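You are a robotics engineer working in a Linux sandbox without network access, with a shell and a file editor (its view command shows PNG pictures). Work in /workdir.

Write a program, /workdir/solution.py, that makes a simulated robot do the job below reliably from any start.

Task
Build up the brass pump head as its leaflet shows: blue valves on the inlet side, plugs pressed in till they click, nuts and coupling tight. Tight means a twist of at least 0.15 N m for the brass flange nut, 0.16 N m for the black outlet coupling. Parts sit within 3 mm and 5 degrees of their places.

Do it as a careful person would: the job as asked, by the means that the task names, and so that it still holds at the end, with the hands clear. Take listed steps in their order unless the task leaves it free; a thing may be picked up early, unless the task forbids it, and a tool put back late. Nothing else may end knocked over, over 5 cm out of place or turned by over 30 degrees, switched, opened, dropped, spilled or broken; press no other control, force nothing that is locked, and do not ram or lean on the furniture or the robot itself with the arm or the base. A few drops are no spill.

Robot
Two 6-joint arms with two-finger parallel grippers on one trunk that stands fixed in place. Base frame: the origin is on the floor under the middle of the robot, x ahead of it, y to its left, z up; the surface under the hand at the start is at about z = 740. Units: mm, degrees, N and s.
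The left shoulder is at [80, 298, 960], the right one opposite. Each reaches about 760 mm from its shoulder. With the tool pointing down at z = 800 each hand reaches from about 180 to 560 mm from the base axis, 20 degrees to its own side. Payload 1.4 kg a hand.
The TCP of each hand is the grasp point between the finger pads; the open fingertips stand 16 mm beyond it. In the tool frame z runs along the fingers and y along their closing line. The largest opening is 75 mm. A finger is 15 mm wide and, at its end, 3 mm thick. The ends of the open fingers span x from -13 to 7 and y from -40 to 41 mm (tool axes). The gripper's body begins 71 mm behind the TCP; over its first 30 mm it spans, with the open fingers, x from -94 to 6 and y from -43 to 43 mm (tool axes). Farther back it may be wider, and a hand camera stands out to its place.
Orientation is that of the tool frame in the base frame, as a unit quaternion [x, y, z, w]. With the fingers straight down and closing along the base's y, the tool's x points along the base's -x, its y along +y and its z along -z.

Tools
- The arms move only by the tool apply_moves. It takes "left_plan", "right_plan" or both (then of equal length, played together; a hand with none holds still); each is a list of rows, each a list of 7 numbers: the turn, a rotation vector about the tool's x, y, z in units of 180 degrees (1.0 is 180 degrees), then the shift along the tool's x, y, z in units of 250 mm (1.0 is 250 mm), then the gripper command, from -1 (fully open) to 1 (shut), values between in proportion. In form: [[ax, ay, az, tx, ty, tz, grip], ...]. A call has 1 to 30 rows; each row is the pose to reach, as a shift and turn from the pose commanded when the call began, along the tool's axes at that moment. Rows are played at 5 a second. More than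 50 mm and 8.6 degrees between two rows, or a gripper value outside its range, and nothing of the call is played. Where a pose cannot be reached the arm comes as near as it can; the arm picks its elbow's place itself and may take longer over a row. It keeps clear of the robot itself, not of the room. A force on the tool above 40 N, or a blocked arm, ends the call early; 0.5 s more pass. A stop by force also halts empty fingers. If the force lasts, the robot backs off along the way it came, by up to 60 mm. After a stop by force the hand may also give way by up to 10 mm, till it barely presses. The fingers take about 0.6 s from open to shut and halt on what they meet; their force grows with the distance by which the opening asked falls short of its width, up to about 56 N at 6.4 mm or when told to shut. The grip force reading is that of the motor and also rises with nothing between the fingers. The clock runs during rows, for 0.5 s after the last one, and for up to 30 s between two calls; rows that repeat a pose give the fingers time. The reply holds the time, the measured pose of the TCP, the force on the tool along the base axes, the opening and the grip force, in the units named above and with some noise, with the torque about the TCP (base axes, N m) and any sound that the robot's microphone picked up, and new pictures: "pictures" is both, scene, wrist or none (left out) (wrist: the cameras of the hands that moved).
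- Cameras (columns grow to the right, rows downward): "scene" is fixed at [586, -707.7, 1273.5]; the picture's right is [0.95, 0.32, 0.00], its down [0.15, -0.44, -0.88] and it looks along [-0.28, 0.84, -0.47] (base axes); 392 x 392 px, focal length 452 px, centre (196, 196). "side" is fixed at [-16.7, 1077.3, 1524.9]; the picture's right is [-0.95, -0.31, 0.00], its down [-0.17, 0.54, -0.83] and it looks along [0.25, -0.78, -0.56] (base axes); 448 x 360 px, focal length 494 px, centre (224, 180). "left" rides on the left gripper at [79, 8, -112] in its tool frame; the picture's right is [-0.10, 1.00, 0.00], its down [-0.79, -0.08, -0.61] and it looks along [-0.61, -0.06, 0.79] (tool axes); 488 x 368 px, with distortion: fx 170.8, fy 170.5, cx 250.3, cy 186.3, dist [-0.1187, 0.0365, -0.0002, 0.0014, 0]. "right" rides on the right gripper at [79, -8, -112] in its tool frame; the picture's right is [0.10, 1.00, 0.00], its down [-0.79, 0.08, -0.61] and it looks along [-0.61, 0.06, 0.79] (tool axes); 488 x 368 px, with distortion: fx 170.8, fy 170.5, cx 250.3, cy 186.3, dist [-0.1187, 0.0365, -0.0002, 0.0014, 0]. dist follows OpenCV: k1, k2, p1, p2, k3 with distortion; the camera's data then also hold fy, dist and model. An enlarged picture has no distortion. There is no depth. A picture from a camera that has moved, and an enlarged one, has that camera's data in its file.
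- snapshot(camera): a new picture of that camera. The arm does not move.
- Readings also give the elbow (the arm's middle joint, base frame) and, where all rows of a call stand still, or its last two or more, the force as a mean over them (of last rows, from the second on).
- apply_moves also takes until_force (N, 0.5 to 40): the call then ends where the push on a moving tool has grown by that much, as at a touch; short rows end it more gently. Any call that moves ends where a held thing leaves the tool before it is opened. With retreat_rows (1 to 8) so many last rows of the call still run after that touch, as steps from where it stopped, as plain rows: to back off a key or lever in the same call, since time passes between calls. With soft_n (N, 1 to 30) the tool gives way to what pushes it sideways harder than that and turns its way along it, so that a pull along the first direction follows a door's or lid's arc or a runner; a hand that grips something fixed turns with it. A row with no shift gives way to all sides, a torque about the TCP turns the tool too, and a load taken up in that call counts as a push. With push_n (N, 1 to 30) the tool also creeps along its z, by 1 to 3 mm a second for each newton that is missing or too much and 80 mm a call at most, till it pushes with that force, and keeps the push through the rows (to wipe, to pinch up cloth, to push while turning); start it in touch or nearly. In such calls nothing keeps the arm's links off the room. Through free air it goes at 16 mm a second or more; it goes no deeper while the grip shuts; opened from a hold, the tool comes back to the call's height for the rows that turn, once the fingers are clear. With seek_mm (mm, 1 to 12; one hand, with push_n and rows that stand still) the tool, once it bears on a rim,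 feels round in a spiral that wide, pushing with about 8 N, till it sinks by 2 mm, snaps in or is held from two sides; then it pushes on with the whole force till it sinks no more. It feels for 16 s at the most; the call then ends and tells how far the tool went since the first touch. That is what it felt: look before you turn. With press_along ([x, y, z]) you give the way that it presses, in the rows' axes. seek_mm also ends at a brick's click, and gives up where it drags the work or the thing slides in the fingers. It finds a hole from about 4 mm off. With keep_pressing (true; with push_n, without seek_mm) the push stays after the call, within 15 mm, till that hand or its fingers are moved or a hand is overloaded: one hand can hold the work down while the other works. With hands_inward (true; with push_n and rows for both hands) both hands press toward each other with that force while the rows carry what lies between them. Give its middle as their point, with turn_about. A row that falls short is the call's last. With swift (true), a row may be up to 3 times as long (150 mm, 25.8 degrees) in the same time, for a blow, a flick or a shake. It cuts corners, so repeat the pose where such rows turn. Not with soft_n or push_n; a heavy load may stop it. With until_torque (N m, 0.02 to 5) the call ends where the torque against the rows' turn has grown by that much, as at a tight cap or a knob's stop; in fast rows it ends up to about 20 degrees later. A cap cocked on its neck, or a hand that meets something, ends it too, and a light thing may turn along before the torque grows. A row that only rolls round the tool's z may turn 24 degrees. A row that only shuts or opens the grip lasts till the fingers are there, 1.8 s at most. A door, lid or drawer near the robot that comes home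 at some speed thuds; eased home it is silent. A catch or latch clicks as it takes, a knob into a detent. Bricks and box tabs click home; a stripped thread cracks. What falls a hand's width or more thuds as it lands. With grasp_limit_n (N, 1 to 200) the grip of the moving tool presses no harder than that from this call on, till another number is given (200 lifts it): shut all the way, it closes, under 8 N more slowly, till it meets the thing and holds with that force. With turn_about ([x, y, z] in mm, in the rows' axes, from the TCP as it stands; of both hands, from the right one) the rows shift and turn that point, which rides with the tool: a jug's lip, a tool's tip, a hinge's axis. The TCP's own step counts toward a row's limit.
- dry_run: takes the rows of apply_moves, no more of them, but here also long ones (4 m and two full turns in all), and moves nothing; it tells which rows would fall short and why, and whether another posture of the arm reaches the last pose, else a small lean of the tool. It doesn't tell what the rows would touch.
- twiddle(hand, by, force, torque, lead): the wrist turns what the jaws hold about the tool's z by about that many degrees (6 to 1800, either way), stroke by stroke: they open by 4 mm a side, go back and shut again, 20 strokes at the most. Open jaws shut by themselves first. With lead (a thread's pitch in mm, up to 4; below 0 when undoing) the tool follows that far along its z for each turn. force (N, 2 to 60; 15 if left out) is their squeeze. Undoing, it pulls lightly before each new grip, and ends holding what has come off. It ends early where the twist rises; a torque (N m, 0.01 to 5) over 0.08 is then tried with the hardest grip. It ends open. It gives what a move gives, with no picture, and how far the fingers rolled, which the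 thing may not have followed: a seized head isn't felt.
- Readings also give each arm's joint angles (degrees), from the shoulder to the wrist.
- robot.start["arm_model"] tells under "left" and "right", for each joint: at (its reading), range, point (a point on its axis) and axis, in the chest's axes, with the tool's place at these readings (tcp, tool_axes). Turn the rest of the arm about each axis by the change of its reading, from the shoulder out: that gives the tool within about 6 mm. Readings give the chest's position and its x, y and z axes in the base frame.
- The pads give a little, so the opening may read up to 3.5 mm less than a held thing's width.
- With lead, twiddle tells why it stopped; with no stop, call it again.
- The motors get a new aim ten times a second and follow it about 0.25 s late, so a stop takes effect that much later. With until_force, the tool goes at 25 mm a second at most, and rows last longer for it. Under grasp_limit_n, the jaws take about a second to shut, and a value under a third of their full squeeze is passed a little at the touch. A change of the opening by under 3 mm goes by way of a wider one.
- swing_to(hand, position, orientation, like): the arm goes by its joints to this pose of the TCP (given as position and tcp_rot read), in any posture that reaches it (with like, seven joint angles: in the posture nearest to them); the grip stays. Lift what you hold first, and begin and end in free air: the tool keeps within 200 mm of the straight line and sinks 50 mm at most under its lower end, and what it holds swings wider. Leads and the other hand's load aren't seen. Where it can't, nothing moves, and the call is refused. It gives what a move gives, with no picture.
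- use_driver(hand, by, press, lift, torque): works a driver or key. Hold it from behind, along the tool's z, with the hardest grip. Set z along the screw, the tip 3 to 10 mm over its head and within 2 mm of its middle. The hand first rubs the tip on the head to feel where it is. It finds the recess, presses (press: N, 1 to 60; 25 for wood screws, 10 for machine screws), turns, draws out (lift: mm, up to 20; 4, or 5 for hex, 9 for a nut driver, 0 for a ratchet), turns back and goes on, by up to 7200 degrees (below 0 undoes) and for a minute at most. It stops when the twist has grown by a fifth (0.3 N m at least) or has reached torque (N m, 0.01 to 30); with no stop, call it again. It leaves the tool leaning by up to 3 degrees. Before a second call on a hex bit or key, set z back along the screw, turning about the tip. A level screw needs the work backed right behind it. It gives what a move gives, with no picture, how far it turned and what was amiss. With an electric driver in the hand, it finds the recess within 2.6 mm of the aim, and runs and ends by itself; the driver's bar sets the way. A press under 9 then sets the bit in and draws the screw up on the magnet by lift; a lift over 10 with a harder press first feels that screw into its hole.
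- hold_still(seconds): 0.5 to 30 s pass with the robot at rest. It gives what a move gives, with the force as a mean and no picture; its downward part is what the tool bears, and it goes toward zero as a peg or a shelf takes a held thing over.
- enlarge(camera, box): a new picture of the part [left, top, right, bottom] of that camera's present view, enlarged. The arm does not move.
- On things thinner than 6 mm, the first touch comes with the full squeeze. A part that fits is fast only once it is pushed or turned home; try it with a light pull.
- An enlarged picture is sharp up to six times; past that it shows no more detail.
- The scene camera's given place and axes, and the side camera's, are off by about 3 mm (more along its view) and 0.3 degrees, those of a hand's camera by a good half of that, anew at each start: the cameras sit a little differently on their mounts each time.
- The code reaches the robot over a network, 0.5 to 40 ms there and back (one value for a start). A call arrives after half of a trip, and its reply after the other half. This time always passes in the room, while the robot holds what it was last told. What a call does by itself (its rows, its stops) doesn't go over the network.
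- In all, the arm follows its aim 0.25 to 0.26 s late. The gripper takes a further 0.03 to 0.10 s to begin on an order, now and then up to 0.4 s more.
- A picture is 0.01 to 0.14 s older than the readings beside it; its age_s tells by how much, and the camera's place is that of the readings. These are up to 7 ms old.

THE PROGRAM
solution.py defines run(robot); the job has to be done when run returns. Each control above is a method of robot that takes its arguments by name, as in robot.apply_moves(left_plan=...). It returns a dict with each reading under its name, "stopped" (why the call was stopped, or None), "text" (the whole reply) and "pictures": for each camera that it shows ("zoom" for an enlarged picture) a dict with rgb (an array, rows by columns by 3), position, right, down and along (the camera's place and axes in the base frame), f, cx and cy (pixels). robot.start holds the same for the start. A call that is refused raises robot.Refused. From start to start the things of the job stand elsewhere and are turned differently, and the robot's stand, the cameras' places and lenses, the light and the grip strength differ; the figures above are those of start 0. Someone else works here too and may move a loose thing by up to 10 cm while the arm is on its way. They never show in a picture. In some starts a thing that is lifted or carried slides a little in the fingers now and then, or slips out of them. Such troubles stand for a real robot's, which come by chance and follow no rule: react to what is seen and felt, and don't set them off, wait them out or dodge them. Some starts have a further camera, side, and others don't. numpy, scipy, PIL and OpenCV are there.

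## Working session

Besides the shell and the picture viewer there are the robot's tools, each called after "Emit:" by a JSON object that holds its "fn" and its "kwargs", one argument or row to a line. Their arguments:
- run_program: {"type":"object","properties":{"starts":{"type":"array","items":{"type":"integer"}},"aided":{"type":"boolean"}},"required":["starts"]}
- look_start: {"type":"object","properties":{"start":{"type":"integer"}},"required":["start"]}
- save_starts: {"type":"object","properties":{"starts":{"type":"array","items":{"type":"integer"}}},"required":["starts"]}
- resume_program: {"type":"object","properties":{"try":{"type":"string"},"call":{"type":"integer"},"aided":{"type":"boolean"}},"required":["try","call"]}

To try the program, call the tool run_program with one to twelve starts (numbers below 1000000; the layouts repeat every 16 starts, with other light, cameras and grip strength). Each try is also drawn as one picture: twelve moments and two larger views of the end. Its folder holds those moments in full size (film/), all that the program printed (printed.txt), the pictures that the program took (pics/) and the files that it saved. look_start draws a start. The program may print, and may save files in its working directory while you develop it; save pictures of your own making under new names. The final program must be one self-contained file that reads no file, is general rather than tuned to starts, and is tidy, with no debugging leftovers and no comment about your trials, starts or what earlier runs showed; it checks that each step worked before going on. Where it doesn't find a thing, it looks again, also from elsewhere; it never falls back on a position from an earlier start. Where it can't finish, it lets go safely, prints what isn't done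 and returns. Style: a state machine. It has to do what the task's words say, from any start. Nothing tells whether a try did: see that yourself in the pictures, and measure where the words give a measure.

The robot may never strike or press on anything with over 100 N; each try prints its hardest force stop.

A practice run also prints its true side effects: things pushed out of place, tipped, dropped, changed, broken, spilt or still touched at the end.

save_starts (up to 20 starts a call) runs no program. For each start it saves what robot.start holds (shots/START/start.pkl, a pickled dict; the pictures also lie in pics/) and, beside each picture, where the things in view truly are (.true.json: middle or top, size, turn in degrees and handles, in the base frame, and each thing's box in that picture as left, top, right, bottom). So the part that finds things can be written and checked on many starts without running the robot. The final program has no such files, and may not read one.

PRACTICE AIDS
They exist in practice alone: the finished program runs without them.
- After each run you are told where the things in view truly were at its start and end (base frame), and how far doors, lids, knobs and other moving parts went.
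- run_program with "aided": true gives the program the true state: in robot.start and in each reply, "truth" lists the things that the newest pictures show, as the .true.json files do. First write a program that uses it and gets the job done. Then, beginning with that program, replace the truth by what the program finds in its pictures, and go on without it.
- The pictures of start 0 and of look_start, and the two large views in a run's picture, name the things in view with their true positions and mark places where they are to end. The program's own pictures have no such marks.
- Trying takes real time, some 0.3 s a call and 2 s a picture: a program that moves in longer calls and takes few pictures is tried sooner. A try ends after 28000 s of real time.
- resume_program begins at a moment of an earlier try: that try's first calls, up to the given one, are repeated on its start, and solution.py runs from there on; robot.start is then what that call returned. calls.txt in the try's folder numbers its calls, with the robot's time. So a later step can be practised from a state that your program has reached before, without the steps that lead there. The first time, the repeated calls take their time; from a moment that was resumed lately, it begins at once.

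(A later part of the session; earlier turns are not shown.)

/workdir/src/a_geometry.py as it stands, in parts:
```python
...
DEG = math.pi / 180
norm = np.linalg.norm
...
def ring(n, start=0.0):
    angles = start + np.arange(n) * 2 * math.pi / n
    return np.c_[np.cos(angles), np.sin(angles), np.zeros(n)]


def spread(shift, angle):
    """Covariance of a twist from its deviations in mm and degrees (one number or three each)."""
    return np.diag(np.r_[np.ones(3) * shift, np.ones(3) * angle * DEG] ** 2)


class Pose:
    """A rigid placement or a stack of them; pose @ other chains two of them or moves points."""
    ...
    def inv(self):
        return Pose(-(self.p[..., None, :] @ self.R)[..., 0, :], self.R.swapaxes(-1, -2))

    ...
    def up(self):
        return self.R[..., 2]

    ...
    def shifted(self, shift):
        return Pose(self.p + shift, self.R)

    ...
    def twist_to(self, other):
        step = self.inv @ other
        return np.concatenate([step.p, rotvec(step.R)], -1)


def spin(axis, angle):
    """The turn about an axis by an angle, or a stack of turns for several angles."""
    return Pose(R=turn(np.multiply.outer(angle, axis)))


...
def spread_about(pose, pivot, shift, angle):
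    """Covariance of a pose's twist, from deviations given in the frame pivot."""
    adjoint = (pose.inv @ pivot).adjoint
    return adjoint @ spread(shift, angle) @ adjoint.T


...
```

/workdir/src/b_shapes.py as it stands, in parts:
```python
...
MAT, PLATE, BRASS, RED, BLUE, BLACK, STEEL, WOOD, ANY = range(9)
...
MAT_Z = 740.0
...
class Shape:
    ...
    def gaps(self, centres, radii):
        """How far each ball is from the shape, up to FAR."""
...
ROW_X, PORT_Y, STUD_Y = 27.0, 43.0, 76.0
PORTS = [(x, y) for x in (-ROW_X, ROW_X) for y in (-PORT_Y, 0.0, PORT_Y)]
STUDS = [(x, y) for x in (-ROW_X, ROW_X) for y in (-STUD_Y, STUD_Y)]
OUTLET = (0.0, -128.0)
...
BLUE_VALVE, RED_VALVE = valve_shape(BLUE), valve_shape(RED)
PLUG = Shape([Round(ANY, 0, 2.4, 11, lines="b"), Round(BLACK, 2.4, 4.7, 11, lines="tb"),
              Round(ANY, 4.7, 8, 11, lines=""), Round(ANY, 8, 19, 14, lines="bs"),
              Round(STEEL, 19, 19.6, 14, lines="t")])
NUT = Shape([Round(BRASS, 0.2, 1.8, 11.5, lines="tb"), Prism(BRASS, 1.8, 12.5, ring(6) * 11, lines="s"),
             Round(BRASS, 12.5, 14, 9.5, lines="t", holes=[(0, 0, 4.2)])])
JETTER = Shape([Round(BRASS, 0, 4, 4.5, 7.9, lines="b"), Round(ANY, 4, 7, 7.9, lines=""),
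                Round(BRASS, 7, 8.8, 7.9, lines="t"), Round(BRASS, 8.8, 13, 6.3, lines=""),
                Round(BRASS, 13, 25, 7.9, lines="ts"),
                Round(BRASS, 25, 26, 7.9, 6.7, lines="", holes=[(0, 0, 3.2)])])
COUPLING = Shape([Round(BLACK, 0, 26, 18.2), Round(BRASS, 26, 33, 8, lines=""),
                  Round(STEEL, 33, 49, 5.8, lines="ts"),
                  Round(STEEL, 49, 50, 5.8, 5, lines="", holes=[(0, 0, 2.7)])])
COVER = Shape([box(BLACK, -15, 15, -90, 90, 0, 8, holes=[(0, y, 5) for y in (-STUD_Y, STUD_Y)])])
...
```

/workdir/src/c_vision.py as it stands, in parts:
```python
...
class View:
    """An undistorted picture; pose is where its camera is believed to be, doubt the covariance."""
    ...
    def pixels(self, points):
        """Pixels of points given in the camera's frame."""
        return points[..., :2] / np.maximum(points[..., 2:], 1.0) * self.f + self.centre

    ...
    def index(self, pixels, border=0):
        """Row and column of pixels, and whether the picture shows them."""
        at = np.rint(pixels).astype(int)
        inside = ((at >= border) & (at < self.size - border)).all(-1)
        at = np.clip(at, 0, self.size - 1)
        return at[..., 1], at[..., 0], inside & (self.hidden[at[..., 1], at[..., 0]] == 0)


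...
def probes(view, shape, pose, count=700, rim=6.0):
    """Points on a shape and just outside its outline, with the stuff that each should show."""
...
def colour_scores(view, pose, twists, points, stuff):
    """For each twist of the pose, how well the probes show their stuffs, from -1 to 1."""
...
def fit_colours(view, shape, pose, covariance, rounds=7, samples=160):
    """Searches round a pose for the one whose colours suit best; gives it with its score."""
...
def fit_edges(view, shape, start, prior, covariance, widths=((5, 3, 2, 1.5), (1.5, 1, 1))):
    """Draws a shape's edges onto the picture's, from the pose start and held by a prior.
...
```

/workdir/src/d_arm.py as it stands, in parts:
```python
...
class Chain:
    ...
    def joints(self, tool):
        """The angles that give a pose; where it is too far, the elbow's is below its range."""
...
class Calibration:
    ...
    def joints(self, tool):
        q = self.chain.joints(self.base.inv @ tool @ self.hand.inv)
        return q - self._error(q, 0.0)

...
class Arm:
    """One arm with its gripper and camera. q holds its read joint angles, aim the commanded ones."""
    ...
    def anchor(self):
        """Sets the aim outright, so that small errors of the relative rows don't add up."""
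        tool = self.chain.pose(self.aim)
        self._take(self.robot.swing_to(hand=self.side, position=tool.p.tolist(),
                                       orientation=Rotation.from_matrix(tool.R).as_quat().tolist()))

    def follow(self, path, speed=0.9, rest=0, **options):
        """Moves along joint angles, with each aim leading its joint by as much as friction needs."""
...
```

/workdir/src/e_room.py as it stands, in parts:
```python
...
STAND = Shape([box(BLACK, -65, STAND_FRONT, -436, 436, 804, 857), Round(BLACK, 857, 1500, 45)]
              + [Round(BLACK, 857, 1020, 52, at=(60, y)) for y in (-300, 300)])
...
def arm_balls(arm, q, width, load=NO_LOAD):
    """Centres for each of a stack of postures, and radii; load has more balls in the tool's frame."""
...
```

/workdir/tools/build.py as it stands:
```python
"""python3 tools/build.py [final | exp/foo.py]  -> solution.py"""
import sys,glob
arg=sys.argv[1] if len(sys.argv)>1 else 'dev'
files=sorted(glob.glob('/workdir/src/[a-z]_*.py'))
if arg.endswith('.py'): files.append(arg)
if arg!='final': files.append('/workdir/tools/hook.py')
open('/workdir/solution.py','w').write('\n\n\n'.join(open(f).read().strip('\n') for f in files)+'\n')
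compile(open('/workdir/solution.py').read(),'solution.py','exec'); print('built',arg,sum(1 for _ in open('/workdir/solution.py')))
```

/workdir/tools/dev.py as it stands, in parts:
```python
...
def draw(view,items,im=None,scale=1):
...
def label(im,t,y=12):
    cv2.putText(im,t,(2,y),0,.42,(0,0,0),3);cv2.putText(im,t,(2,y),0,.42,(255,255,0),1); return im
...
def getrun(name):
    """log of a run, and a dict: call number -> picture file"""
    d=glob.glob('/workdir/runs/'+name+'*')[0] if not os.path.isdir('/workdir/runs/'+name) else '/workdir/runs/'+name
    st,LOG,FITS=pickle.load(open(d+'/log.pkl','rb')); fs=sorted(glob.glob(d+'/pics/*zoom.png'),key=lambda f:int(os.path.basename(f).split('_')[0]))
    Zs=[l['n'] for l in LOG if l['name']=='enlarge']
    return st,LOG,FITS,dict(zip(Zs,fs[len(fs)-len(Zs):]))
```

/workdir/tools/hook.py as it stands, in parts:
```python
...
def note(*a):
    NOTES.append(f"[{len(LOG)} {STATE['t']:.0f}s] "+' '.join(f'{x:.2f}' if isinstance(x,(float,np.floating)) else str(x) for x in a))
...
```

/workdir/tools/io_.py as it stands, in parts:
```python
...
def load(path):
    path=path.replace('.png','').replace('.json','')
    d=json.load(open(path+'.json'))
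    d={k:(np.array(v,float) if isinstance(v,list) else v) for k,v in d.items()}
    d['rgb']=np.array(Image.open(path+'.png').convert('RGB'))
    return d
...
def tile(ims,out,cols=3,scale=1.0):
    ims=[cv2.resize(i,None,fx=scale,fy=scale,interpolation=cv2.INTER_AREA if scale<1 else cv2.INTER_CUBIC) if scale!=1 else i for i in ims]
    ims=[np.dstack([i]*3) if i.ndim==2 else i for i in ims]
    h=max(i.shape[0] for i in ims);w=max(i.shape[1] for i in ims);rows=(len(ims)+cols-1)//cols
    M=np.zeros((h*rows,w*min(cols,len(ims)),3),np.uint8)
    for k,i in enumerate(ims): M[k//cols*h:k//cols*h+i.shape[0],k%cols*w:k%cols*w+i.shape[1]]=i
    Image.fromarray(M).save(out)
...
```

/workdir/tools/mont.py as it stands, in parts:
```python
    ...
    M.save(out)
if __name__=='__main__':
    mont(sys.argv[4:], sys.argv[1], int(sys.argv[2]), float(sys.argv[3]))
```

Emit:
{"fn": "run_program", "kwargs": {
  "starts": [16,17,24,25,28,30]
}}

```text
start 16: the program ran to its end; ended at 43 s after 70 calls; force stops 0; side effects: none; picture: runs/012_start16/film.png
truly, at the start (base frame, mm): blue check valve middle [298.0, 375.0, 755.0], turned 116.0 degrees; blue check valve middle [550.0, 158.0, 755.0], turned -54.0 degrees; blue check valve middle [528.0, 96.0, 755.0], turned 72.0 degrees; black valve cover middle [218.0, 23.0, 756.0], turned -99.0 degrees; red check valve middle [210.0, 282.0, 755.0], turned -57.0 degrees; red check valve middle [414.0, 281.0, 755.0], turned -163.0 degrees; red check valve middle [544.0, 247.0, 755.0], turned 145.0 degrees; black valve cover middle [280.0, 18.0, 756.0], turned -90.0 degrees; large jetter middle [313.0, -72.0, 748.0], turned 98.0 degrees; valve plug middle [222.0, 351.0, 750.0], turned 9.0 degrees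; valve plug middle [431.0, 202.0, 750.0], turned -95.0 degrees; valve plug middle [355.0, 235.0, 750.0], turned -10.0 degrees; brass flange nut middle [311.0, -207.0, 747.0], turned 9.0 degrees; brass flange nut middle [285.0, -131.0, 747.0], turned 53.0 degrees; valve plug middle [241.0, 225.0, 750.0], turned -159.0 degrees; valve plug middle [374.0, 166.0, 750.0], turned -115.0 degrees
truly, at the end (base frame, mm): blue check valve middle [298.0, 375.0, 755.0], turned 116.0 degrees; blue check valve middle [550.0, 158.0, 755.0], turned -54.0 degrees; blue check valve middle [528.0, 96.0, 755.0], turned 72.0 degrees; black valve cover middle [218.0, 23.0, 756.0], turned -99.0 degrees; red check valve middle [210.0, 282.0, 755.0], turned -57.0 degrees; red check valve middle [414.0, 281.0, 755.0], turned -163.0 degrees; red check valve middle [544.0, 247.0, 755.0], turned 145.0 degrees; black valve cover middle [280.0, 18.0, 756.0], turned -90.0 degrees; large jetter middle [313.0, -72.0, 748.0], turned 98.0 degrees; valve plug middle [222.0, 351.0, 750.0], turned 9.0 degrees; valve plug middle [431.0, 202.0, 750.0], turned -95.0 degrees; valve plug middle [355.0, 235.0, 750.0], turned -10.0 degrees; brass flange nut middle [311.0, -207.0, 747.0], turned 9.0 degrees; brass flange nut middle [285.0, -131.0, 747.0], turned 53.0 degrees; valve plug middle [241.0, 225.0, 750.0], turned -159.0 degrees; valve plug middle [374.0, 166.0, 750.0], turned -115.0 degrees
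calls 70 sim 43 real 86 cpu 10

start 17: the program ran to its end; ended at 43 s after 72 calls; force stops 0; side effects: none; picture: runs/012_start17/film.png
truly, at the start (base frame, mm): blue check valve middle [292.0, 180.0, 755.0], turned -65.0 degrees; blue check valve middle [506.0, 234.0, 755.0], turned 75.0 degrees; blue check valve middle [629.0, 142.0, 755.0], turned -62.0 degrees; black valve cover middle [288.0, 3.0, 752.0], turned -86.0 degrees; red check valve middle [557.0, 195.0, 755.0], turned 131.0 degrees; red check valve middle [621.0, 376.0, 755.0], turned -159.0 degrees; red check valve middle [390.0, 154.0, 755.0], turned -58.0 degrees; black valve cover middle [374.0, 16.0, 756.0], turned -82.0 degrees; large jetter middle [532.0, -195.0, 753.0], turned -74.0 degrees; valve plug middle [682.0, 302.0, 750.0], turned -109.0 degrees; valve plug middle [332.0, 248.0, 750.0], turned -141.0 degrees; valve plug middle [621.0, 42.0, 750.0], turned -143.0 degrees; brass flange nut middle [448.0, -194.0, 747.0], turned -160.0 degrees; brass flange nut middle [326.0, -132.0, 747.0], turned 69.0 degrees; valve plug middle [483.0, 348.0, 750.0], turned -165.0 degrees; valve plug middle [277.0, 344.0, 750.0], turned -129.0 degrees
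truly, at the end (base frame, mm): blue check valve middle [292.0, 180.0, 755.0], turned -65.0 degrees; blue check valve middle [506.0, 234.0, 755.0], turned 75.0 degrees; blue check valve middle [629.0, 142.0, 755.0], turned -62.0 degrees; black valve cover middle [288.0, 3.0, 752.0], turned -86.0 degrees; red check valve middle [557.0, 195.0, 755.0], turned 131.0 degrees; red check valve middle [621.0, 376.0, 755.0], turned -159.0 degrees; red check valve middle [390.0, 154.0, 755.0], turned -58.0 degrees; black valve cover middle [374.0, 16.0, 756.0], turned -82.0 degrees; large jetter middle [532.0, -195.0, 753.0], turned -74.0 degrees; valve plug middle [682.0, 302.0, 750.0], turned -109.0 degrees; valve plug middle [332.0, 248.0, 750.0], turned -141.0 degrees; valve plug middle [621.0, 42.0, 750.0], turned -143.0 degrees; brass flange nut middle [448.0, -194.0, 747.0], turned -160.0 degrees; brass flange nut middle [326.0, -132.0, 747.0], turned 69.0 degrees; valve plug middle [483.0, 348.0, 750.0], turned -165.0 degrees; valve plug middle [277.0, 344.0, 750.0], turned -129.0 degrees
calls 72 sim 43 real 87 cpu 10

start 24: the program ran to its end; ended at 48 s after 69 calls; force stops 0; side effects: none; picture: runs/012_start24/film.png
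truly, at the start (base frame, mm): blue check valve middle [315.0, -8.0, 755.0], turned 14.0 degrees; blue check valve middle [316.0, 265.0, 755.0], turned -114.0 degrees; blue check valve middle [356.0, -47.0, 755.0], turned 11.0 degrees; black valve cover middle [426.0, -44.0, 756.0], turned -45.0 degrees; red check valve middle [545.0, 351.0, 755.0], turned -156.0 degrees; red check valve middle [486.0, 368.0, 755.0], turned 133.0 degrees; red check valve middle [520.0, 298.0, 755.0], turned -172.0 degrees; black valve cover middle [470.0, 1.0, 756.0], turned -45.0 degrees; large jetter middle [612.0, -115.0, 753.0], turned 167.0 degrees; valve plug middle [386.0, 227.0, 750.0], turned 11.0 degrees; valve plug middle [351.0, 354.0, 750.0], turned -72.0 degrees; valve plug middle [412.0, 343.0, 750.0], turned -145.0 degrees; brass flange nut middle [660.0, -215.0, 747.0], turned 41.0 degrees; brass flange nut middle [503.0, -154.0, 747.0], turned 20.0 degrees; valve plug middle [377.0, 88.0, 750.0], turned -105.0 degrees; valve plug middle [266.0, 167.0, 750.0], turned -139.0 degrees
truly, at the end (base frame, mm): blue check valve middle [315.0, -8.0, 755.0], turned 14.0 degrees; blue check valve middle [316.0, 265.0, 755.0], turned -114.0 degrees; blue check valve middle [356.0, -47.0, 755.0], turned 11.0 degrees; black valve cover middle [426.0, -44.0, 756.0], turned -45.0 degrees; red check valve middle [545.0, 351.0, 755.0], turned -156.0 degrees; red check valve middle [486.0, 368.0, 755.0], turned 133.0 degrees; red check valve middle [520.0, 298.0, 755.0], turned -172.0 degrees; black valve cover middle [470.0, 1.0, 756.0], turned -45.0 degrees; large jetter middle [612.0, -115.0, 753.0], turned 167.0 degrees; valve plug middle [386.0, 227.0, 750.0], turned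 11.0 degrees; valve plug middle [351.0, 354.0, 750.0], turned -72.0 degrees; valve plug middle [412.0, 343.0, 750.0], turned -145.0 degrees; brass flange nut middle [660.0, -215.0, 747.0], turned 41.0 degrees; brass flange nut middle [503.0, -154.0, 747.0], turned 20.0 degrees; valve plug middle [377.0, 88.0, 750.0], turned -105.0 degrees; valve plug middle [266.0, 167.0, 750.0], turned -139.0 degrees
calls 69 sim 48 real 83 cpu 11

start 25: the program ran to its end; ended at 42 s after 69 calls; force stops 0; side effects: none; picture: runs/012_start25/film.png
truly, at the start (base frame, mm): blue check valve middle [532.0, 167.0, 755.0], turned -62.0 degrees; blue check valve middle [524.0, 30.0, 755.0], turned -133.0 degrees; blue check valve middle [542.0, 84.0, 755.0], turned 57.0 degrees; black valve cover middle [205.0, -82.0, 752.0], turned -86.0 degrees; red check valve middle [299.0, 172.0, 755.0], turned 12.0 degrees; red check valve middle [277.0, 360.0, 755.0], turned 80.0 degrees; red check valve middle [191.0, 347.0, 755.0], turned 73.0 degrees; black valve cover middle [296.0, 18.0, 756.0], turned -87.0 degrees; large jetter middle [348.0, -152.0, 753.0], turned -60.0 degrees; valve plug middle [522.0, 245.0, 750.0], turned -11.0 degrees; valve plug middle [381.0, 267.0, 750.0], turned 145.0 degrees; valve plug middle [422.0, 368.0, 750.0], turned -49.0 degrees; brass flange nut middle [282.0, -199.0, 747.0], turned 23.0 degrees; brass flange nut middle [486.0, -241.0, 747.0], turned 176.0 degrees; valve plug middle [223.0, 122.0, 750.0], turned -21.0 degrees; valve plug middle [214.0, 185.0, 750.0], turned 67.0 degrees
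truly, at the end (base frame, mm): blue check valve middle [532.0, 167.0, 755.0], turned -62.0 degrees; blue check valve middle [524.0, 30.0, 755.0], turned -133.0 degrees; blue check valve middle [542.0, 84.0, 755.0], turned 57.0 degrees; black valve cover middle [205.0, -82.0, 752.0], turned -86.0 degrees; red check valve middle [299.0, 172.0, 755.0], turned 12.0 degrees; red check valve middle [277.0, 360.0, 755.0], turned 80.0 degrees; red check valve middle [191.0, 347.0, 755.0], turned 73.0 degrees; black valve cover middle [296.0, 18.0, 756.0], turned -87.0 degrees; large jetter middle [348.0, -152.0, 753.0], turned -60.0 degrees; valve plug middle [522.0, 245.0, 750.0], turned -11.0 degrees; valve plug middle [381.0, 267.0, 750.0], turned 145.0 degrees; valve plug middle [422.0, 368.0, 750.0], turned -49.0 degrees; brass flange nut middle [282.0, -199.0, 747.0], turned 23.0 degrees; brass flange nut middle [486.0, -241.0, 747.0], turned 176.0 degrees; valve plug middle [223.0, 122.0, 750.0], turned -21.0 degrees; valve plug middle [214.0, 185.0, 750.0], turned 67.0 degrees
calls 69 sim 42 real 86 cpu 10

start 28: the program ran to its end; ended at 44 s after 68 calls; force stops 0; side effects: none; picture: runs/012_start28/film.png
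truly, at the start (base frame, mm): blue check valve middle [488.0, 357.0, 755.0], turned -152.0 degrees; blue check valve middle [272.0, 191.0, 755.0], turned 48.0 degrees; blue check valve middle [324.0, 363.0, 755.0], turned 128.0 degrees; black valve cover middle [173.0, 48.0, 744.0], turned -91.0 degrees; red check valve middle [573.0, 415.0, 755.0], turned 171.0 degrees; red check valve middle [343.0, 230.0, 755.0], turned 78.0 degrees; red check valve middle [238.0, 418.0, 755.0], turned -170.0 degrees; black valve cover middle [286.0, 55.0, 756.0], turned -94.0 degrees; large jetter middle [386.0, -124.0, 753.0], turned -58.0 degrees; valve plug middle [296.0, 260.0, 750.0], turned 94.0 degrees; valve plug middle [221.0, 204.0, 750.0], turned 77.0 degrees; valve plug middle [174.0, 289.0, 750.0], turned 23.0 degrees; brass flange nut middle [506.0, 27.0, 747.0], turned 66.0 degrees; brass flange nut middle [276.0, -238.0, 747.0], turned 136.0 degrees; valve plug middle [634.0, 281.0, 750.0], turned 33.0 degrees; valve plug middle [510.0, 88.0, 750.0], turned 138.0 degrees
truly, at the end (base frame, mm): blue check valve middle [488.0, 357.0, 755.0], turned -152.0 degrees; blue check valve middle [272.0, 191.0, 755.0], turned 48.0 degrees; blue check valve middle [324.0, 363.0, 755.0], turned 128.0 degrees; black valve cover middle [173.0, 48.0, 744.0], turned -91.0 degrees; red check valve middle [573.0, 415.0, 755.0], turned 171.0 degrees; red check valve middle [343.0, 230.0, 755.0], turned 78.0 degrees; red check valve middle [238.0, 418.0, 755.0], turned -170.0 degrees; black valve cover middle [286.0, 55.0, 756.0], turned -94.0 degrees; large jetter middle [386.0, -124.0, 753.0], turned -58.0 degrees; valve plug middle [296.0, 260.0, 750.0], turned 94.0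 degrees; valve plug middle [221.0, 204.0, 750.0], turned 77.0 degrees; valve plug middle [174.0, 289.0, 750.0], turned 23.0 degrees; brass flange nut middle [506.0, 27.0, 747.0], turned 66.0 degrees; brass flange nut middle [276.0, -238.0, 747.0], turned 136.0 degrees; valve plug middle [634.0, 281.0, 750.0], turned 33.0 degrees; valve plug middle [510.0, 88.0, 750.0], turned 138.0 degrees
calls 68 sim 44 real 86 cpu 9

start 30: the program ran to its end; ended at 43 s after 67 calls; force stops 0; side effects: none; picture: runs/012_start30/film.png
truly, at the start (base frame, mm): blue check valve middle [280.0, 353.0, 755.0], turned -80.0 degrees; blue check valve middle [376.0, 220.0, 755.0], turned 89.0 degrees; blue check valve middle [406.0, 372.0, 755.0], turned -47.0 degrees; black valve cover middle [189.0, 28.0, 751.0], turned -90.0 degrees; red check valve middle [203.0, 236.0, 755.0], turned -70.0 degrees; red check valve middle [470.0, 290.0, 755.0], turned 66.0 degrees; red check valve middle [575.0, 172.0, 755.0], turned -96.0 degrees; black valve cover middle [279.0, 14.0, 756.0], turned -78.0 degrees; large jetter middle [331.0, -265.0, 753.0], turned 16.0 degrees; valve plug middle [196.0, 296.0, 750.0], turned 178.0 degrees; valve plug middle [543.0, 309.0, 750.0], turned 95.0 degrees; valve plug middle [255.0, 191.0, 750.0], turned 71.0 degrees; brass flange nut middle [323.0, 217.0, 747.0], turned 59.0 degrees; brass flange nut middle [481.0, -217.0, 747.0], turned -85.0 degrees; valve plug middle [457.0, 360.0, 750.0], turned 44.0 degrees; valve plug middle [273.0, 282.0, 750.0], turned 17.0 degrees
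truly, at the end (base frame, mm): blue check valve middle [280.0, 353.0, 755.0], turned -80.0 degrees; blue check valve middle [376.0, 220.0, 755.0], turned 89.0 degrees; blue check valve middle [406.0, 372.0, 755.0], turned -47.0 degrees; black valve cover middle [189.0, 28.0, 751.0], turned -90.0 degrees; red check valve middle [203.0, 236.0, 755.0], turned -70.0 degrees; red check valve middle [470.0, 290.0, 755.0], turned 66.0 degrees; red check valve middle [575.0, 172.0, 755.0], turned -96.0 degrees; black valve cover middle [279.0, 14.0, 756.0], turned -78.0 degrees; large jetter middle [331.0, -265.0, 753.0], turned 16.0 degrees; valve plug middle [196.0, 296.0, 750.0], turned 178.0 degrees; valve plug middle [543.0, 309.0, 750.0], turned 95.0 degrees; valve plug middle [255.0, 191.0, 750.0], turned 71.0 degrees; brass flange nut middle [323.0, 217.0, 747.0], turned 59.0 degrees; brass flange nut middle [481.0, -217.0, 747.0], turned -85.0 degrees; valve plug middle [457.0, 360.0, 750.0], turned 44.0 degrees; valve plug middle [273.0, 282.0, 750.0], turned 17.0 degrees
calls 67 sim 43 real 79 cpu 10
```

```bash
cd /workdir && cat runs/012_start{24,28}/notes.txt | cut -c1-200; cat > /tmp/m.py <<'E'
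from dev import *
ims=[]
for r in ('012_start24','012_start28','012_start30'):
    st,LOG,FITS,P=getrun(r); H,D=pickle.load(open(f'runs/{r}/data.pkl','rb'))
    for d in D:
        if d['wide']: ims.append(label(cv2.resize(load(P[d['n']])['rgb'],None,fx=.62,fy=.62,interpolation=cv2.INTER_AREA),str(d['n'])))
tile(ims,'view/a.png',6)
E
./py /tmp/m.py
```

```text
[1 0s] head [564.  92. 780.] [545.8   95.48 742.87] 44.80 [0.77 0.78 0.77 0.77 0.44 0.46 0.57 0.57 0.57 0.57 0.41 0.47]
[5 15s] lookout left -140 90 [0. 5.] 0.09 sight 0.76 858 [-1.42 -2.42  1.54  0.71  0.25  3.1 ]
[15 19s] lookout left 130 90 [ 0. 15.] 0.26 sight 0.75 929 [-1.58  1.81 -2.65  0.21 -0.42 -0.25]
[21 22s] lookout left 130 265 [0. 5.] 0.09 sight 0.75 962 [ 1.83 -1.39  0.31  0.43  0.15  0.01]
[30 25s] lookout left -140 265 [0. 0.] 0.00 sight 0.76 538 [ 0.29  1.84 -0.09 -0.27 -0.01 -0.13]
[38 29s] foot [ 1.36 -1.34 -0.11  0.2  -0.58 -0.01]
[40 34s] lookout right -140 90 [ 0. 15.] 0.26 sight 0.77 1246 [-2.26  9.06 -5.55 -0.72 -4.26  1.3 ]
[49 38s] lookout right 130 90 [ 0. 50.] 0.87 sight 0.77 709 [-1.86 -2.75 -1.05  0.31 -0.48 -0.64]
[54 40s] lookout right 130 265 [ 0. 55.] 0.96 sight 0.68 403 [ 1.78  0.79 -1.97 -0.07 -0.1  -0.08]
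[59 43s] lookout right -140 265 [ 0. 25.] 0.44 sight 0.78 847 [ 0.26 -1.23 -0.03 -0.07 -0.01  0.1 ]
[69 48s] foot [-18.95   2.59  -1.55  -0.03  -0.31  -0.18]
[1 0s] head [404.  24. 780.] [403.91  84.4  737.1 ] 0.10 [0.79 0.79 0.37 0.36 0.44 0.56 0.55 0.55 0.43 0.39 0.79 0.79]
[5 14s] lookout left -140 90 [0. 0.] 0.00 sight 0.78 1031 [ 4.93  3.74 -3.45 -1.97  1.46  1.72]
[14 18s] lookout left 130 90 [ 0. 15.] 0.26 sight 0.77 900 [-0.96 -1.86 -0.45  0.33 -0.26  0.14]
[21 20s] lookout left 130 265 [ 0. 10.] 0.17 sight 0.74 363 [ 0.67 -0.49  0.06  0.26  0.14 -0.19]
[29 24s] lookout left -140 265 [0. 0.] 0.00 sight 0.79 1002 [ 0.74 -2.69 -0.5   0.42 -0.06  0.11]
[41 27s] foot [ 4.89 -2.32  0.33  0.1  -0.75 -0.07]
[43 31s] lookout right -140 90 [0. 0.] 0.00 sight 0.80 1024 [ 3.84 -6.21 -2.17  0.19  1.5   0.08]
[49 34s] lookout right 130 90 [ 0. 20.] 0.35 sight 0.78 1123 [ 0.31  3.66 -1.7  -0.35 -0.23 -0.33]
[56 37s] lookout right 130 265 [ 0. 15.] 0.26 sight 0.78 821 [ 0.01 -0.29 -1.34 -0.19 -0.16 -0.07]
[62 40s] lookout right -140 265 [0. 0.] 0.00 sight 0.80 631 [ 0.15  0.51 -0.51 -0.1  -0.    0.13]
[68 44s] foot [ 5.83  2.13 -0.57 -0.22 -0.66 -0.01]
```

View /workdir/view/a.png

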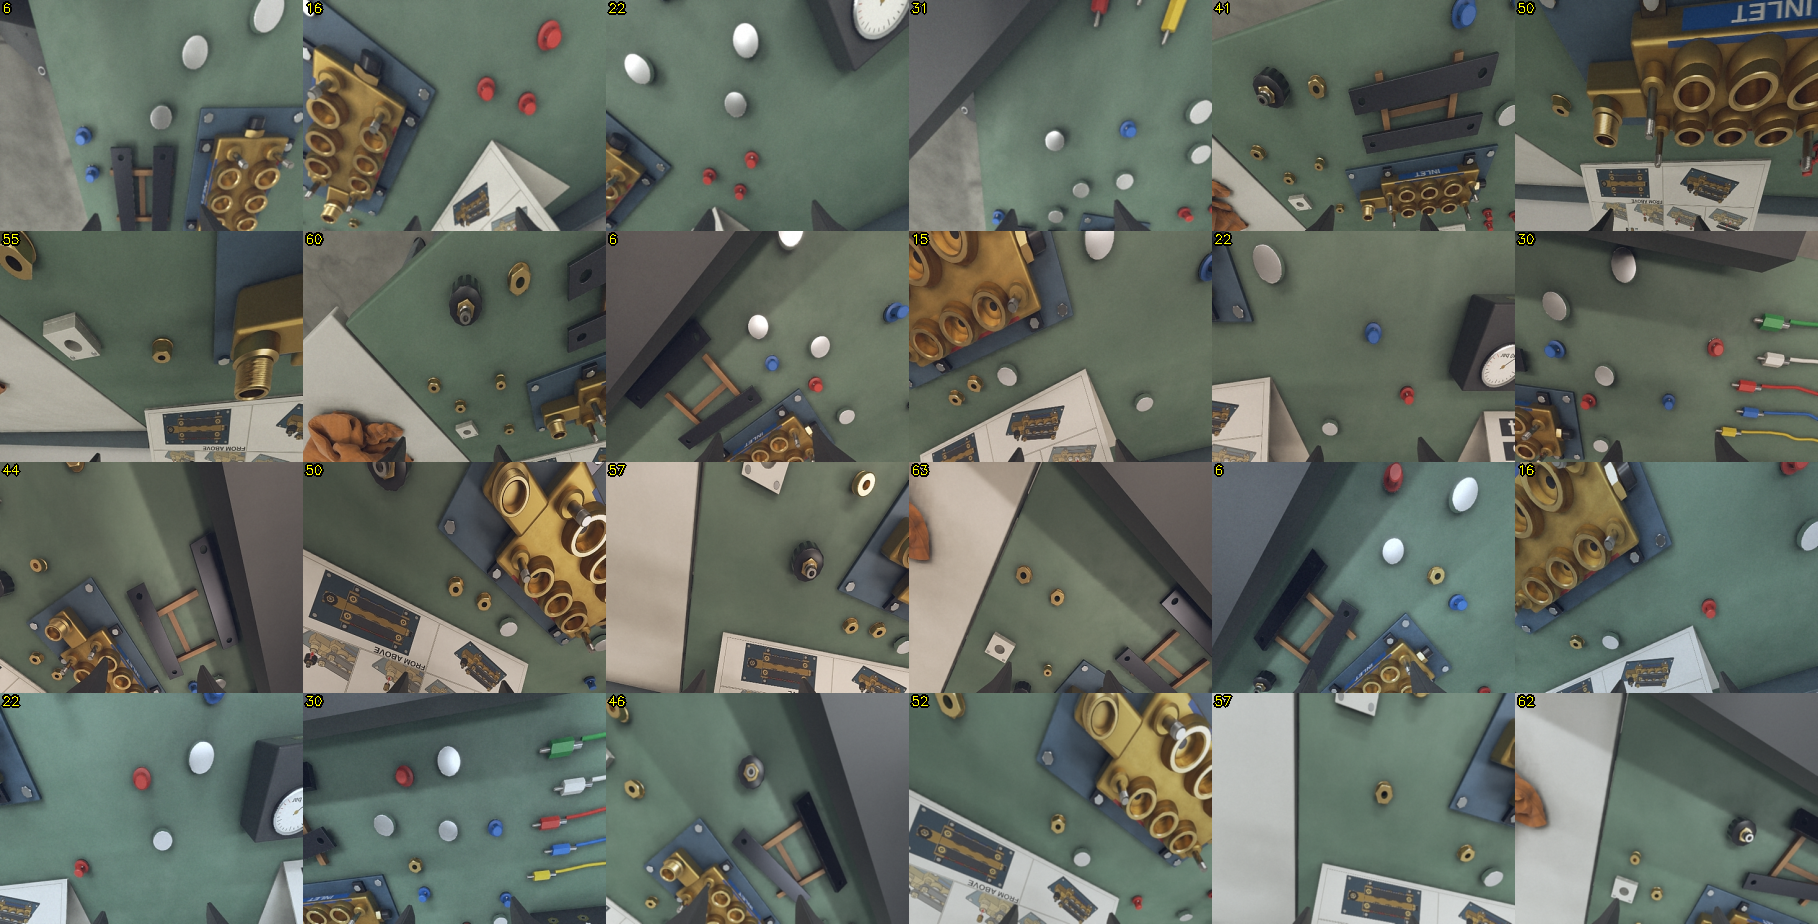

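```bash
cd /workdir && cat > src/f_parts.py <<'E'
# ----------------------------------------------------------------------------------------------
# The parts, the leaflet's steps, and telling one part from another
# ----------------------------------------------------------------------------------------------


@dataclass(eq=False)
class Kind:
    name: str
    shape: Shape
    stuffs: tuple    # what it mostly looks like
    width: float     # between the pads
    tip: float       # the fingertips stay this far above its base
    sides: int       # from how many directions it can be gripped
    rim: float       # height of its base over the mat where it meets the head,
    entered: float   # where it is safely in,
    seat: float      # and where it is home
    places: list


ROUND = 24
BLUE_VALVES = Kind("blue valve", BLUE_VALVE, (BLUE,), 14, 17, ROUND, 56, 43, 34, PORTS[:3])
RED_VALVES = Kind("red valve", RED_VALVE, (RED,), 14, 17, ROUND, 56, 43, 34, PORTS[3:])
PLUGS = Kind("plug", PLUG, (STEEL,), 28, 11, ROUND, 56, 52, 48, PORTS)
COVERS = Kind("cover", COVER, (STEEL, PLATE), 30, 0, 2, 88.5, 72, 68, [(-ROW_X, 0), (ROW_X, 0)])
NUTS = Kind("nut", NUT, (BRASS,), 19, 4.5, 6, 88.5, 84, 76, STUDS)
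JETTERS = Kind("jetter", JETTER, (BRASS,), 16, 16, ROUND, 76, 64, 58, [OUTLET])
COUPLINGS = Kind("coupling", COUPLING, (STEEL,), 36, 12, ROUND, 76, 68, 58, [OUTLET])
KINDS = [BLUE_VALVES, RED_VALVES, PLUGS, COVERS, NUTS, JETTERS, COUPLINGS]    # in the leaflet's order


@dataclass(eq=False)
class Part:
    kind: Kind
    pose: Pose
    score: float = 1.0

    @property
    def middle(self):
        return self.pose @ self.kind.shape.middle

    @property
    def lying(self):
        return abs(self.pose.up[2]) < 0.5 and self.kind is not COVERS

    def doubt(self, shift, angle):
        """Covariance of a part at rest whose place is unsure by shift and whose heading by angle."""
        if self.kind is COVERS:
            return spread_about(self.pose, Pose(self.middle) @ spin(Z, self.pose.yaw), [shift, shift, 5], [3, 12, angle])
        if self.lying:
            along = spin(Z, math.atan2(self.pose.up[1], self.pose.up[0]))
            return spread_about(self.pose, Pose(self.middle) @ along, [shift, shift, 1], [10, 4, angle])
        return spread([shift, shift, 0.3], [0.1, 0.1, angle if self.kind is NUTS else 1])


def resting_parts(kind, point, heading):
    """The ways in which a part may rest at a point, each with a handicap for being less usual."""
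    if kind is COVERS:
        for height, roll, handicap in ((16, 0, 0), (4, 0, 0), (12, -30, 0.02), (12, 30, 0.02)):
            place = Pose([*point[:2], MAT_Z + height]) @ spin(Z, heading) @ spin(Y, roll * DEG)
            yield Part(kind, place @ Pose(-kind.shape.middle)), handicap
        return
    for yaw, tilt, handicap in [(0, 0, 0), (0, 180, 0.05)] + [(yaw, 90, 0.04) for yaw in range(0, 360, 60)]:
        pose = Pose(point) @ spin(Z, yaw * DEG) @ spin(Y, tilt * DEG) @ Pose(-kind.shape.middle)
        yield Part(kind, pose.shifted(Z * (MAT_Z - (pose @ kind.shape.corners)[:, 2].min()))), handicap


def match(view, part, shift, angle):
    """The part moved onto its picture, with a score of how well its colours and edges suit."""
    shape, prior, covariance = part.kind.shape, view.pose.inv @ part.pose, part.doubt(shift, angle)
    fit = fit_edges(view, shape, fit_colours(view, shape, prior, covariance, 5, 80)[0], prior, covariance)
    colours = colour_scores(view, fit.pose, np.zeros((1, 6)), *probes(view, shape, fit.pose))[0]
    return Part(part.kind, view.pose @ fit.pose, (colours + fit.support) / 2 * (fit.count >= 40))


def identify(view, point, heading, kinds):
    """The part that best explains what a picture shows at a point."""
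    rated = [(match(view, part, 6, 25 if kind is not COVERS else 5), handicap)
             for kind in kinds for part, handicap in resting_parts(kind, point, heading)]
    return max(rated, key=lambda pair: pair[0].score - pair[1])[0]
E
cat > tools/idtest.py <<'E'
from dev import *
import json
from multiprocessing import Pool
def one(r):
    st,LOG,FITS,P=getrun(r); H,D=pickle.load(open(f'runs/{r}/data.pkl','rb')); out=[]
    T=[t for t in json.load(open(f"shots/{int(r.split('start')[1])%16}/pics/000_scene.true.json"))['things']]
    for d in D:
        if d['wide'] or d['area']>=700: continue
        v=View(load(P[d['n']]),Pose(*d['cam']),d['doubt']); v.hidden=cv2.imdecode(d['hidden'],0); t0=time.time()
        r_,c_,sh=v.index(v.pixels(v.pose.inv@(d['p']+np.concatenate([ring(12)*k for k in(3,6,9,12)])))); m=v.stuff[r_,c_].mean(0)
        ks=[k for k in KINDS if k is not COVERS and m[list(k.stuffs)].sum()>.15]
        R=sorted([(match(v,p,6,25),h) for k in ks for p,h in resting_parts(k,d['p'],0)],key=lambda x:x[1]-x[0].score)
        t=min(T,key=lambda t:norm(t['centre']-d['p'])); 
        tag=lambda p:f"{p.kind.name[:4]}{np.degrees(p.pose.tilt):.0f} {p.score:.2f}"
        if not R: continue
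        b=R[0][0]; sec=next(p for p,h in R if p.kind is not b.kind or abs(p.pose.tilt-b.pose.tilt)>.5)
        im=draw(v,[(b.kind.shape,v.pose.inv@b.pose,(0,255,255))]); c=v.pixels(v.pose.inv@d['p']); s=26*v.f/(v.pose.inv@d['p'])[2]
        im=cv2.resize(cv2.getRectSubPix(im,(int(2*s),)*2,tuple(c)),(110,110),interpolation=cv2.INTER_AREA); label(im,tag(b)); label(im,tag(sec),106)
        out.append((b.kind.name,b.score,im,r,(b.middle-t['centre']) if norm(b.middle-t['centre'])<15 else None,time.time()-t0))
    return out
if __name__=='__main__':
    O=sum(Pool(2).map(one,sys.argv[1:]),[]); O.sort(key=lambda o:(o[0],-o[1])); tile([o[2] for o in O],'view/a.png',17)
    for r in sys.argv[1:]:
        E=np.array([o[4] for o in O if o[3]==r and o[4] is not None]); print(r,len(E),E.mean(0),E.std(0))
    print(np.mean([o[5] for o in O]))
E
OMP_NUM_THREADS=1 OPENBLAS_NUM_THREADS=1 ./py tools/idtest.py $(ls runs | grep 012_)
```

```text
012_start16 23 [-4.21  4.39 -0.27] [0.84 0.57 0.09]
012_start17 25 [ 4.64  1.51 -0.27] [0.59 0.62 0.12]
012_start24 23 [-0.05 -1.21 -0.25] [0.58 0.51 0.12]
012_start25 23 [-3.01  0.74 -0.26] [0.37 0.43 0.12]
012_start28 23 [-1.42  1.74 -0.24] [0.66 0.43 0.12]
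012_start30 21 [ 2.76 -3.23 -0.26] [0.39 0.31 0.1 ]
1.1384422177568487
```

View /workdir/view/a.png

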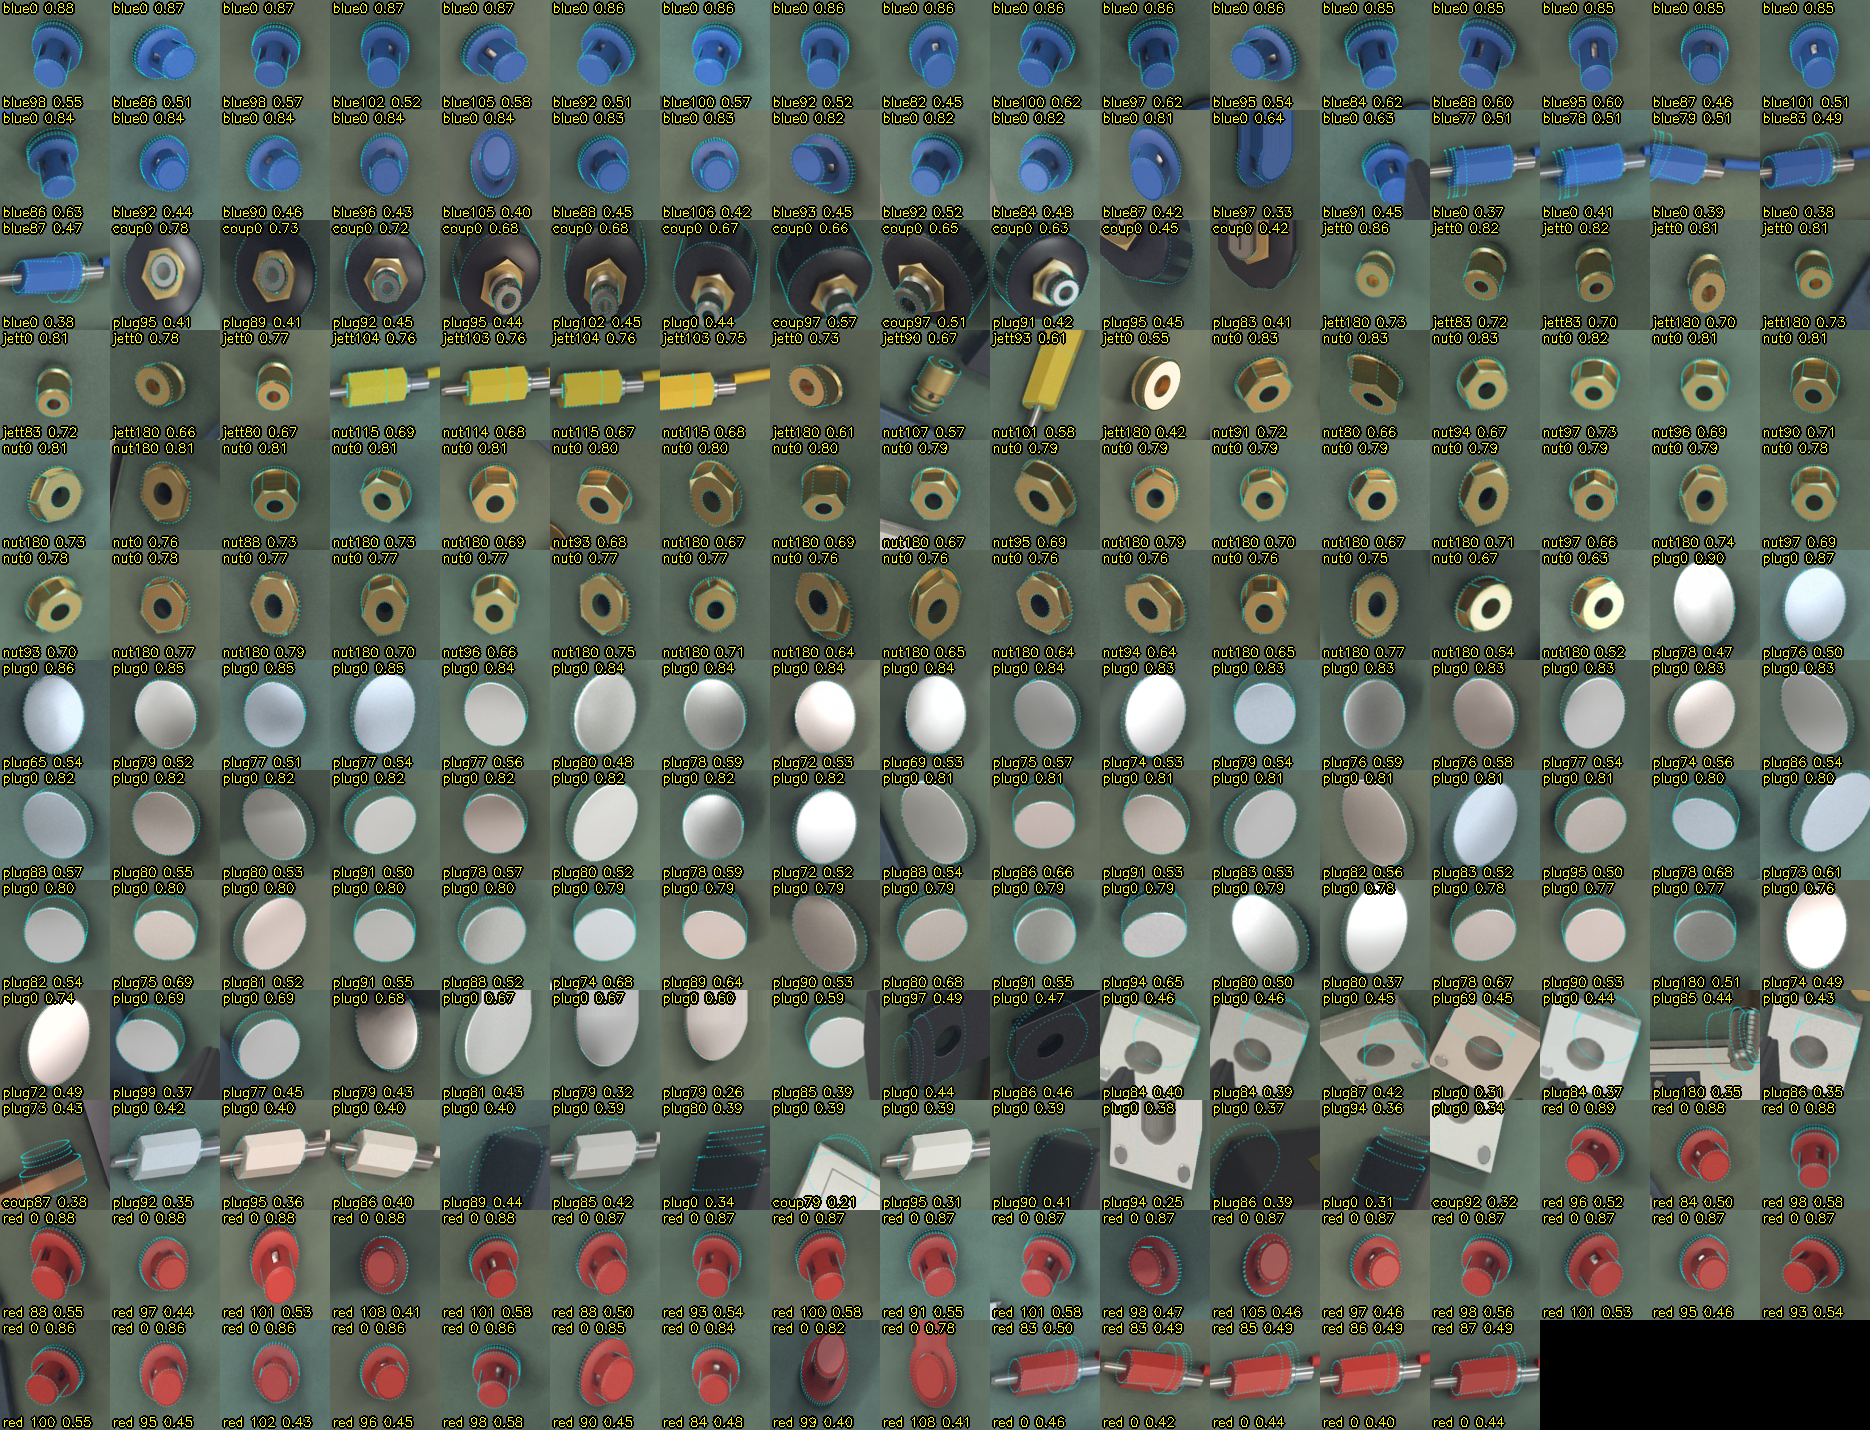

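```bash
cd /workdir && cat > exp/x4.py <<'E'
def tool_turn(heading, lean, side=0.0):
    return spin(Z, heading) @ spin(X, side + 0 * lean) @ spin(Y, math.pi - lean)
def run(robot):
    L,R=Arm(robot,'left'),Arm(robot,'right')
    R.follow([np.array([-50,0,100,75,0,0])*DEG])
    for h,l,s in((-90,0,0),(0,0,0),(0,-15,0),(-90,0,45),(-90,0,-45)):
      L.follow([L.chain.joints(Pose((290,0,900))@tool_turn(h*DEG,0*DEG))]); L.anchor()
      for x in (230,215,205,195,185,170,150):
        T=[Pose(p)@tool_turn(h*DEG,l*DEG,s*DEG) for p in((290,0,900),(290,0,765),(x,0,765))]
        rows=[]
        for t in T: d=L.chain.pose(L.aim).twist_to(t); rows.append([*(d[3:]/math.pi),*(d[:3]/250),0])
        r=robot.dry_run(left_plan=np.array(rows).tolist()); NOTES.pop(); q=L.chain.joints(T[-1]); c,rad=arm_balls(L,q[None],40)
        note(h,l,s,x,np.degrees(q).round(),STAND.gaps(c[0],rad).min(),r['text'][:330].replace('\n',' '))
    note(r.keys())
E
python3 tools/build.py exp/x4.py
```

```text
built exp/x4.py 943
```

Emit:
{"fn": "run_program", "kwargs": {
  "starts": [28]
}}

```text
start 28: the program ran to its end; ended at 22 s after 46 calls; force stops 0; side effects: none; picture: runs/013_start28/film.png
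truly, at the start (base frame, mm): blue check valve middle [488.0, 357.0, 755.0], turned -152.0 degrees; blue check valve middle [272.0, 191.0, 755.0], turned 48.0 degrees; blue check valve middle [324.0, 363.0, 755.0], turned 128.0 degrees; black valve cover middle [173.0, 48.0, 744.0], turned -91.0 degrees; red check valve middle [573.0, 415.0, 755.0], turned 171.0 degrees; red check valve middle [343.0, 230.0, 755.0], turned 78.0 degrees; red check valve middle [238.0, 418.0, 755.0], turned -170.0 degrees; black valve cover middle [286.0, 55.0, 756.0], turned -94.0 degrees; large jetter middle [386.0, -124.0, 753.0], turned -58.0 degrees; valve plug middle [296.0, 260.0, 750.0], turned 94.0 degrees; valve plug middle [221.0, 204.0, 750.0], turned 77.0 degrees; valve plug middle [174.0, 289.0, 750.0], turned 23.0 degrees; brass flange nut middle [506.0, 27.0, 747.0], turned 66.0 degrees; brass flange nut middle [276.0, -238.0, 747.0], turned 136.0 degrees; valve plug middle [634.0, 281.0, 750.0], turned 33.0 degrees; valve plug middle [510.0, 88.0, 750.0], turned 138.0 degrees
truly, at the end (base frame, mm): blue check valve middle [488.0, 357.0, 755.0], turned -152.0 degrees; blue check valve middle [272.0, 191.0, 755.0], turned 48.0 degrees; blue check valve middle [324.0, 363.0, 755.0], turned 128.0 degrees; black valve cover middle [173.0, 48.0, 744.0], turned -91.0 degrees; red check valve middle [573.0, 415.0, 755.0], turned 171.0 degrees; red check valve middle [343.0, 230.0, 755.0], turned 78.0 degrees; red check valve middle [238.0, 418.0, 755.0], turned -170.0 degrees; black valve cover middle [286.0, 55.0, 756.0], turned -94.0 degrees; large jetter middle [386.0, -124.0, 753.0], turned -58.0 degrees; valve plug middle [296.0, 260.0, 750.0], turned 94.0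 degrees; valve plug middle [221.0, 204.0, 750.0], turned 77.0 degrees; valve plug middle [174.0, 289.0, 750.0], turned 23.0 degrees; brass flange nut middle [506.0, 27.0, 747.0], turned 66.0 degrees; brass flange nut middle [276.0, -238.0, 747.0], turned 136.0 degrees; valve plug middle [634.0, 281.0, 750.0], turned 33.0 degrees; valve plug middle [510.0, 88.0, 750.0], turned 138.0 degrees
calls 46 sim 22 real 26 cpu 0
```

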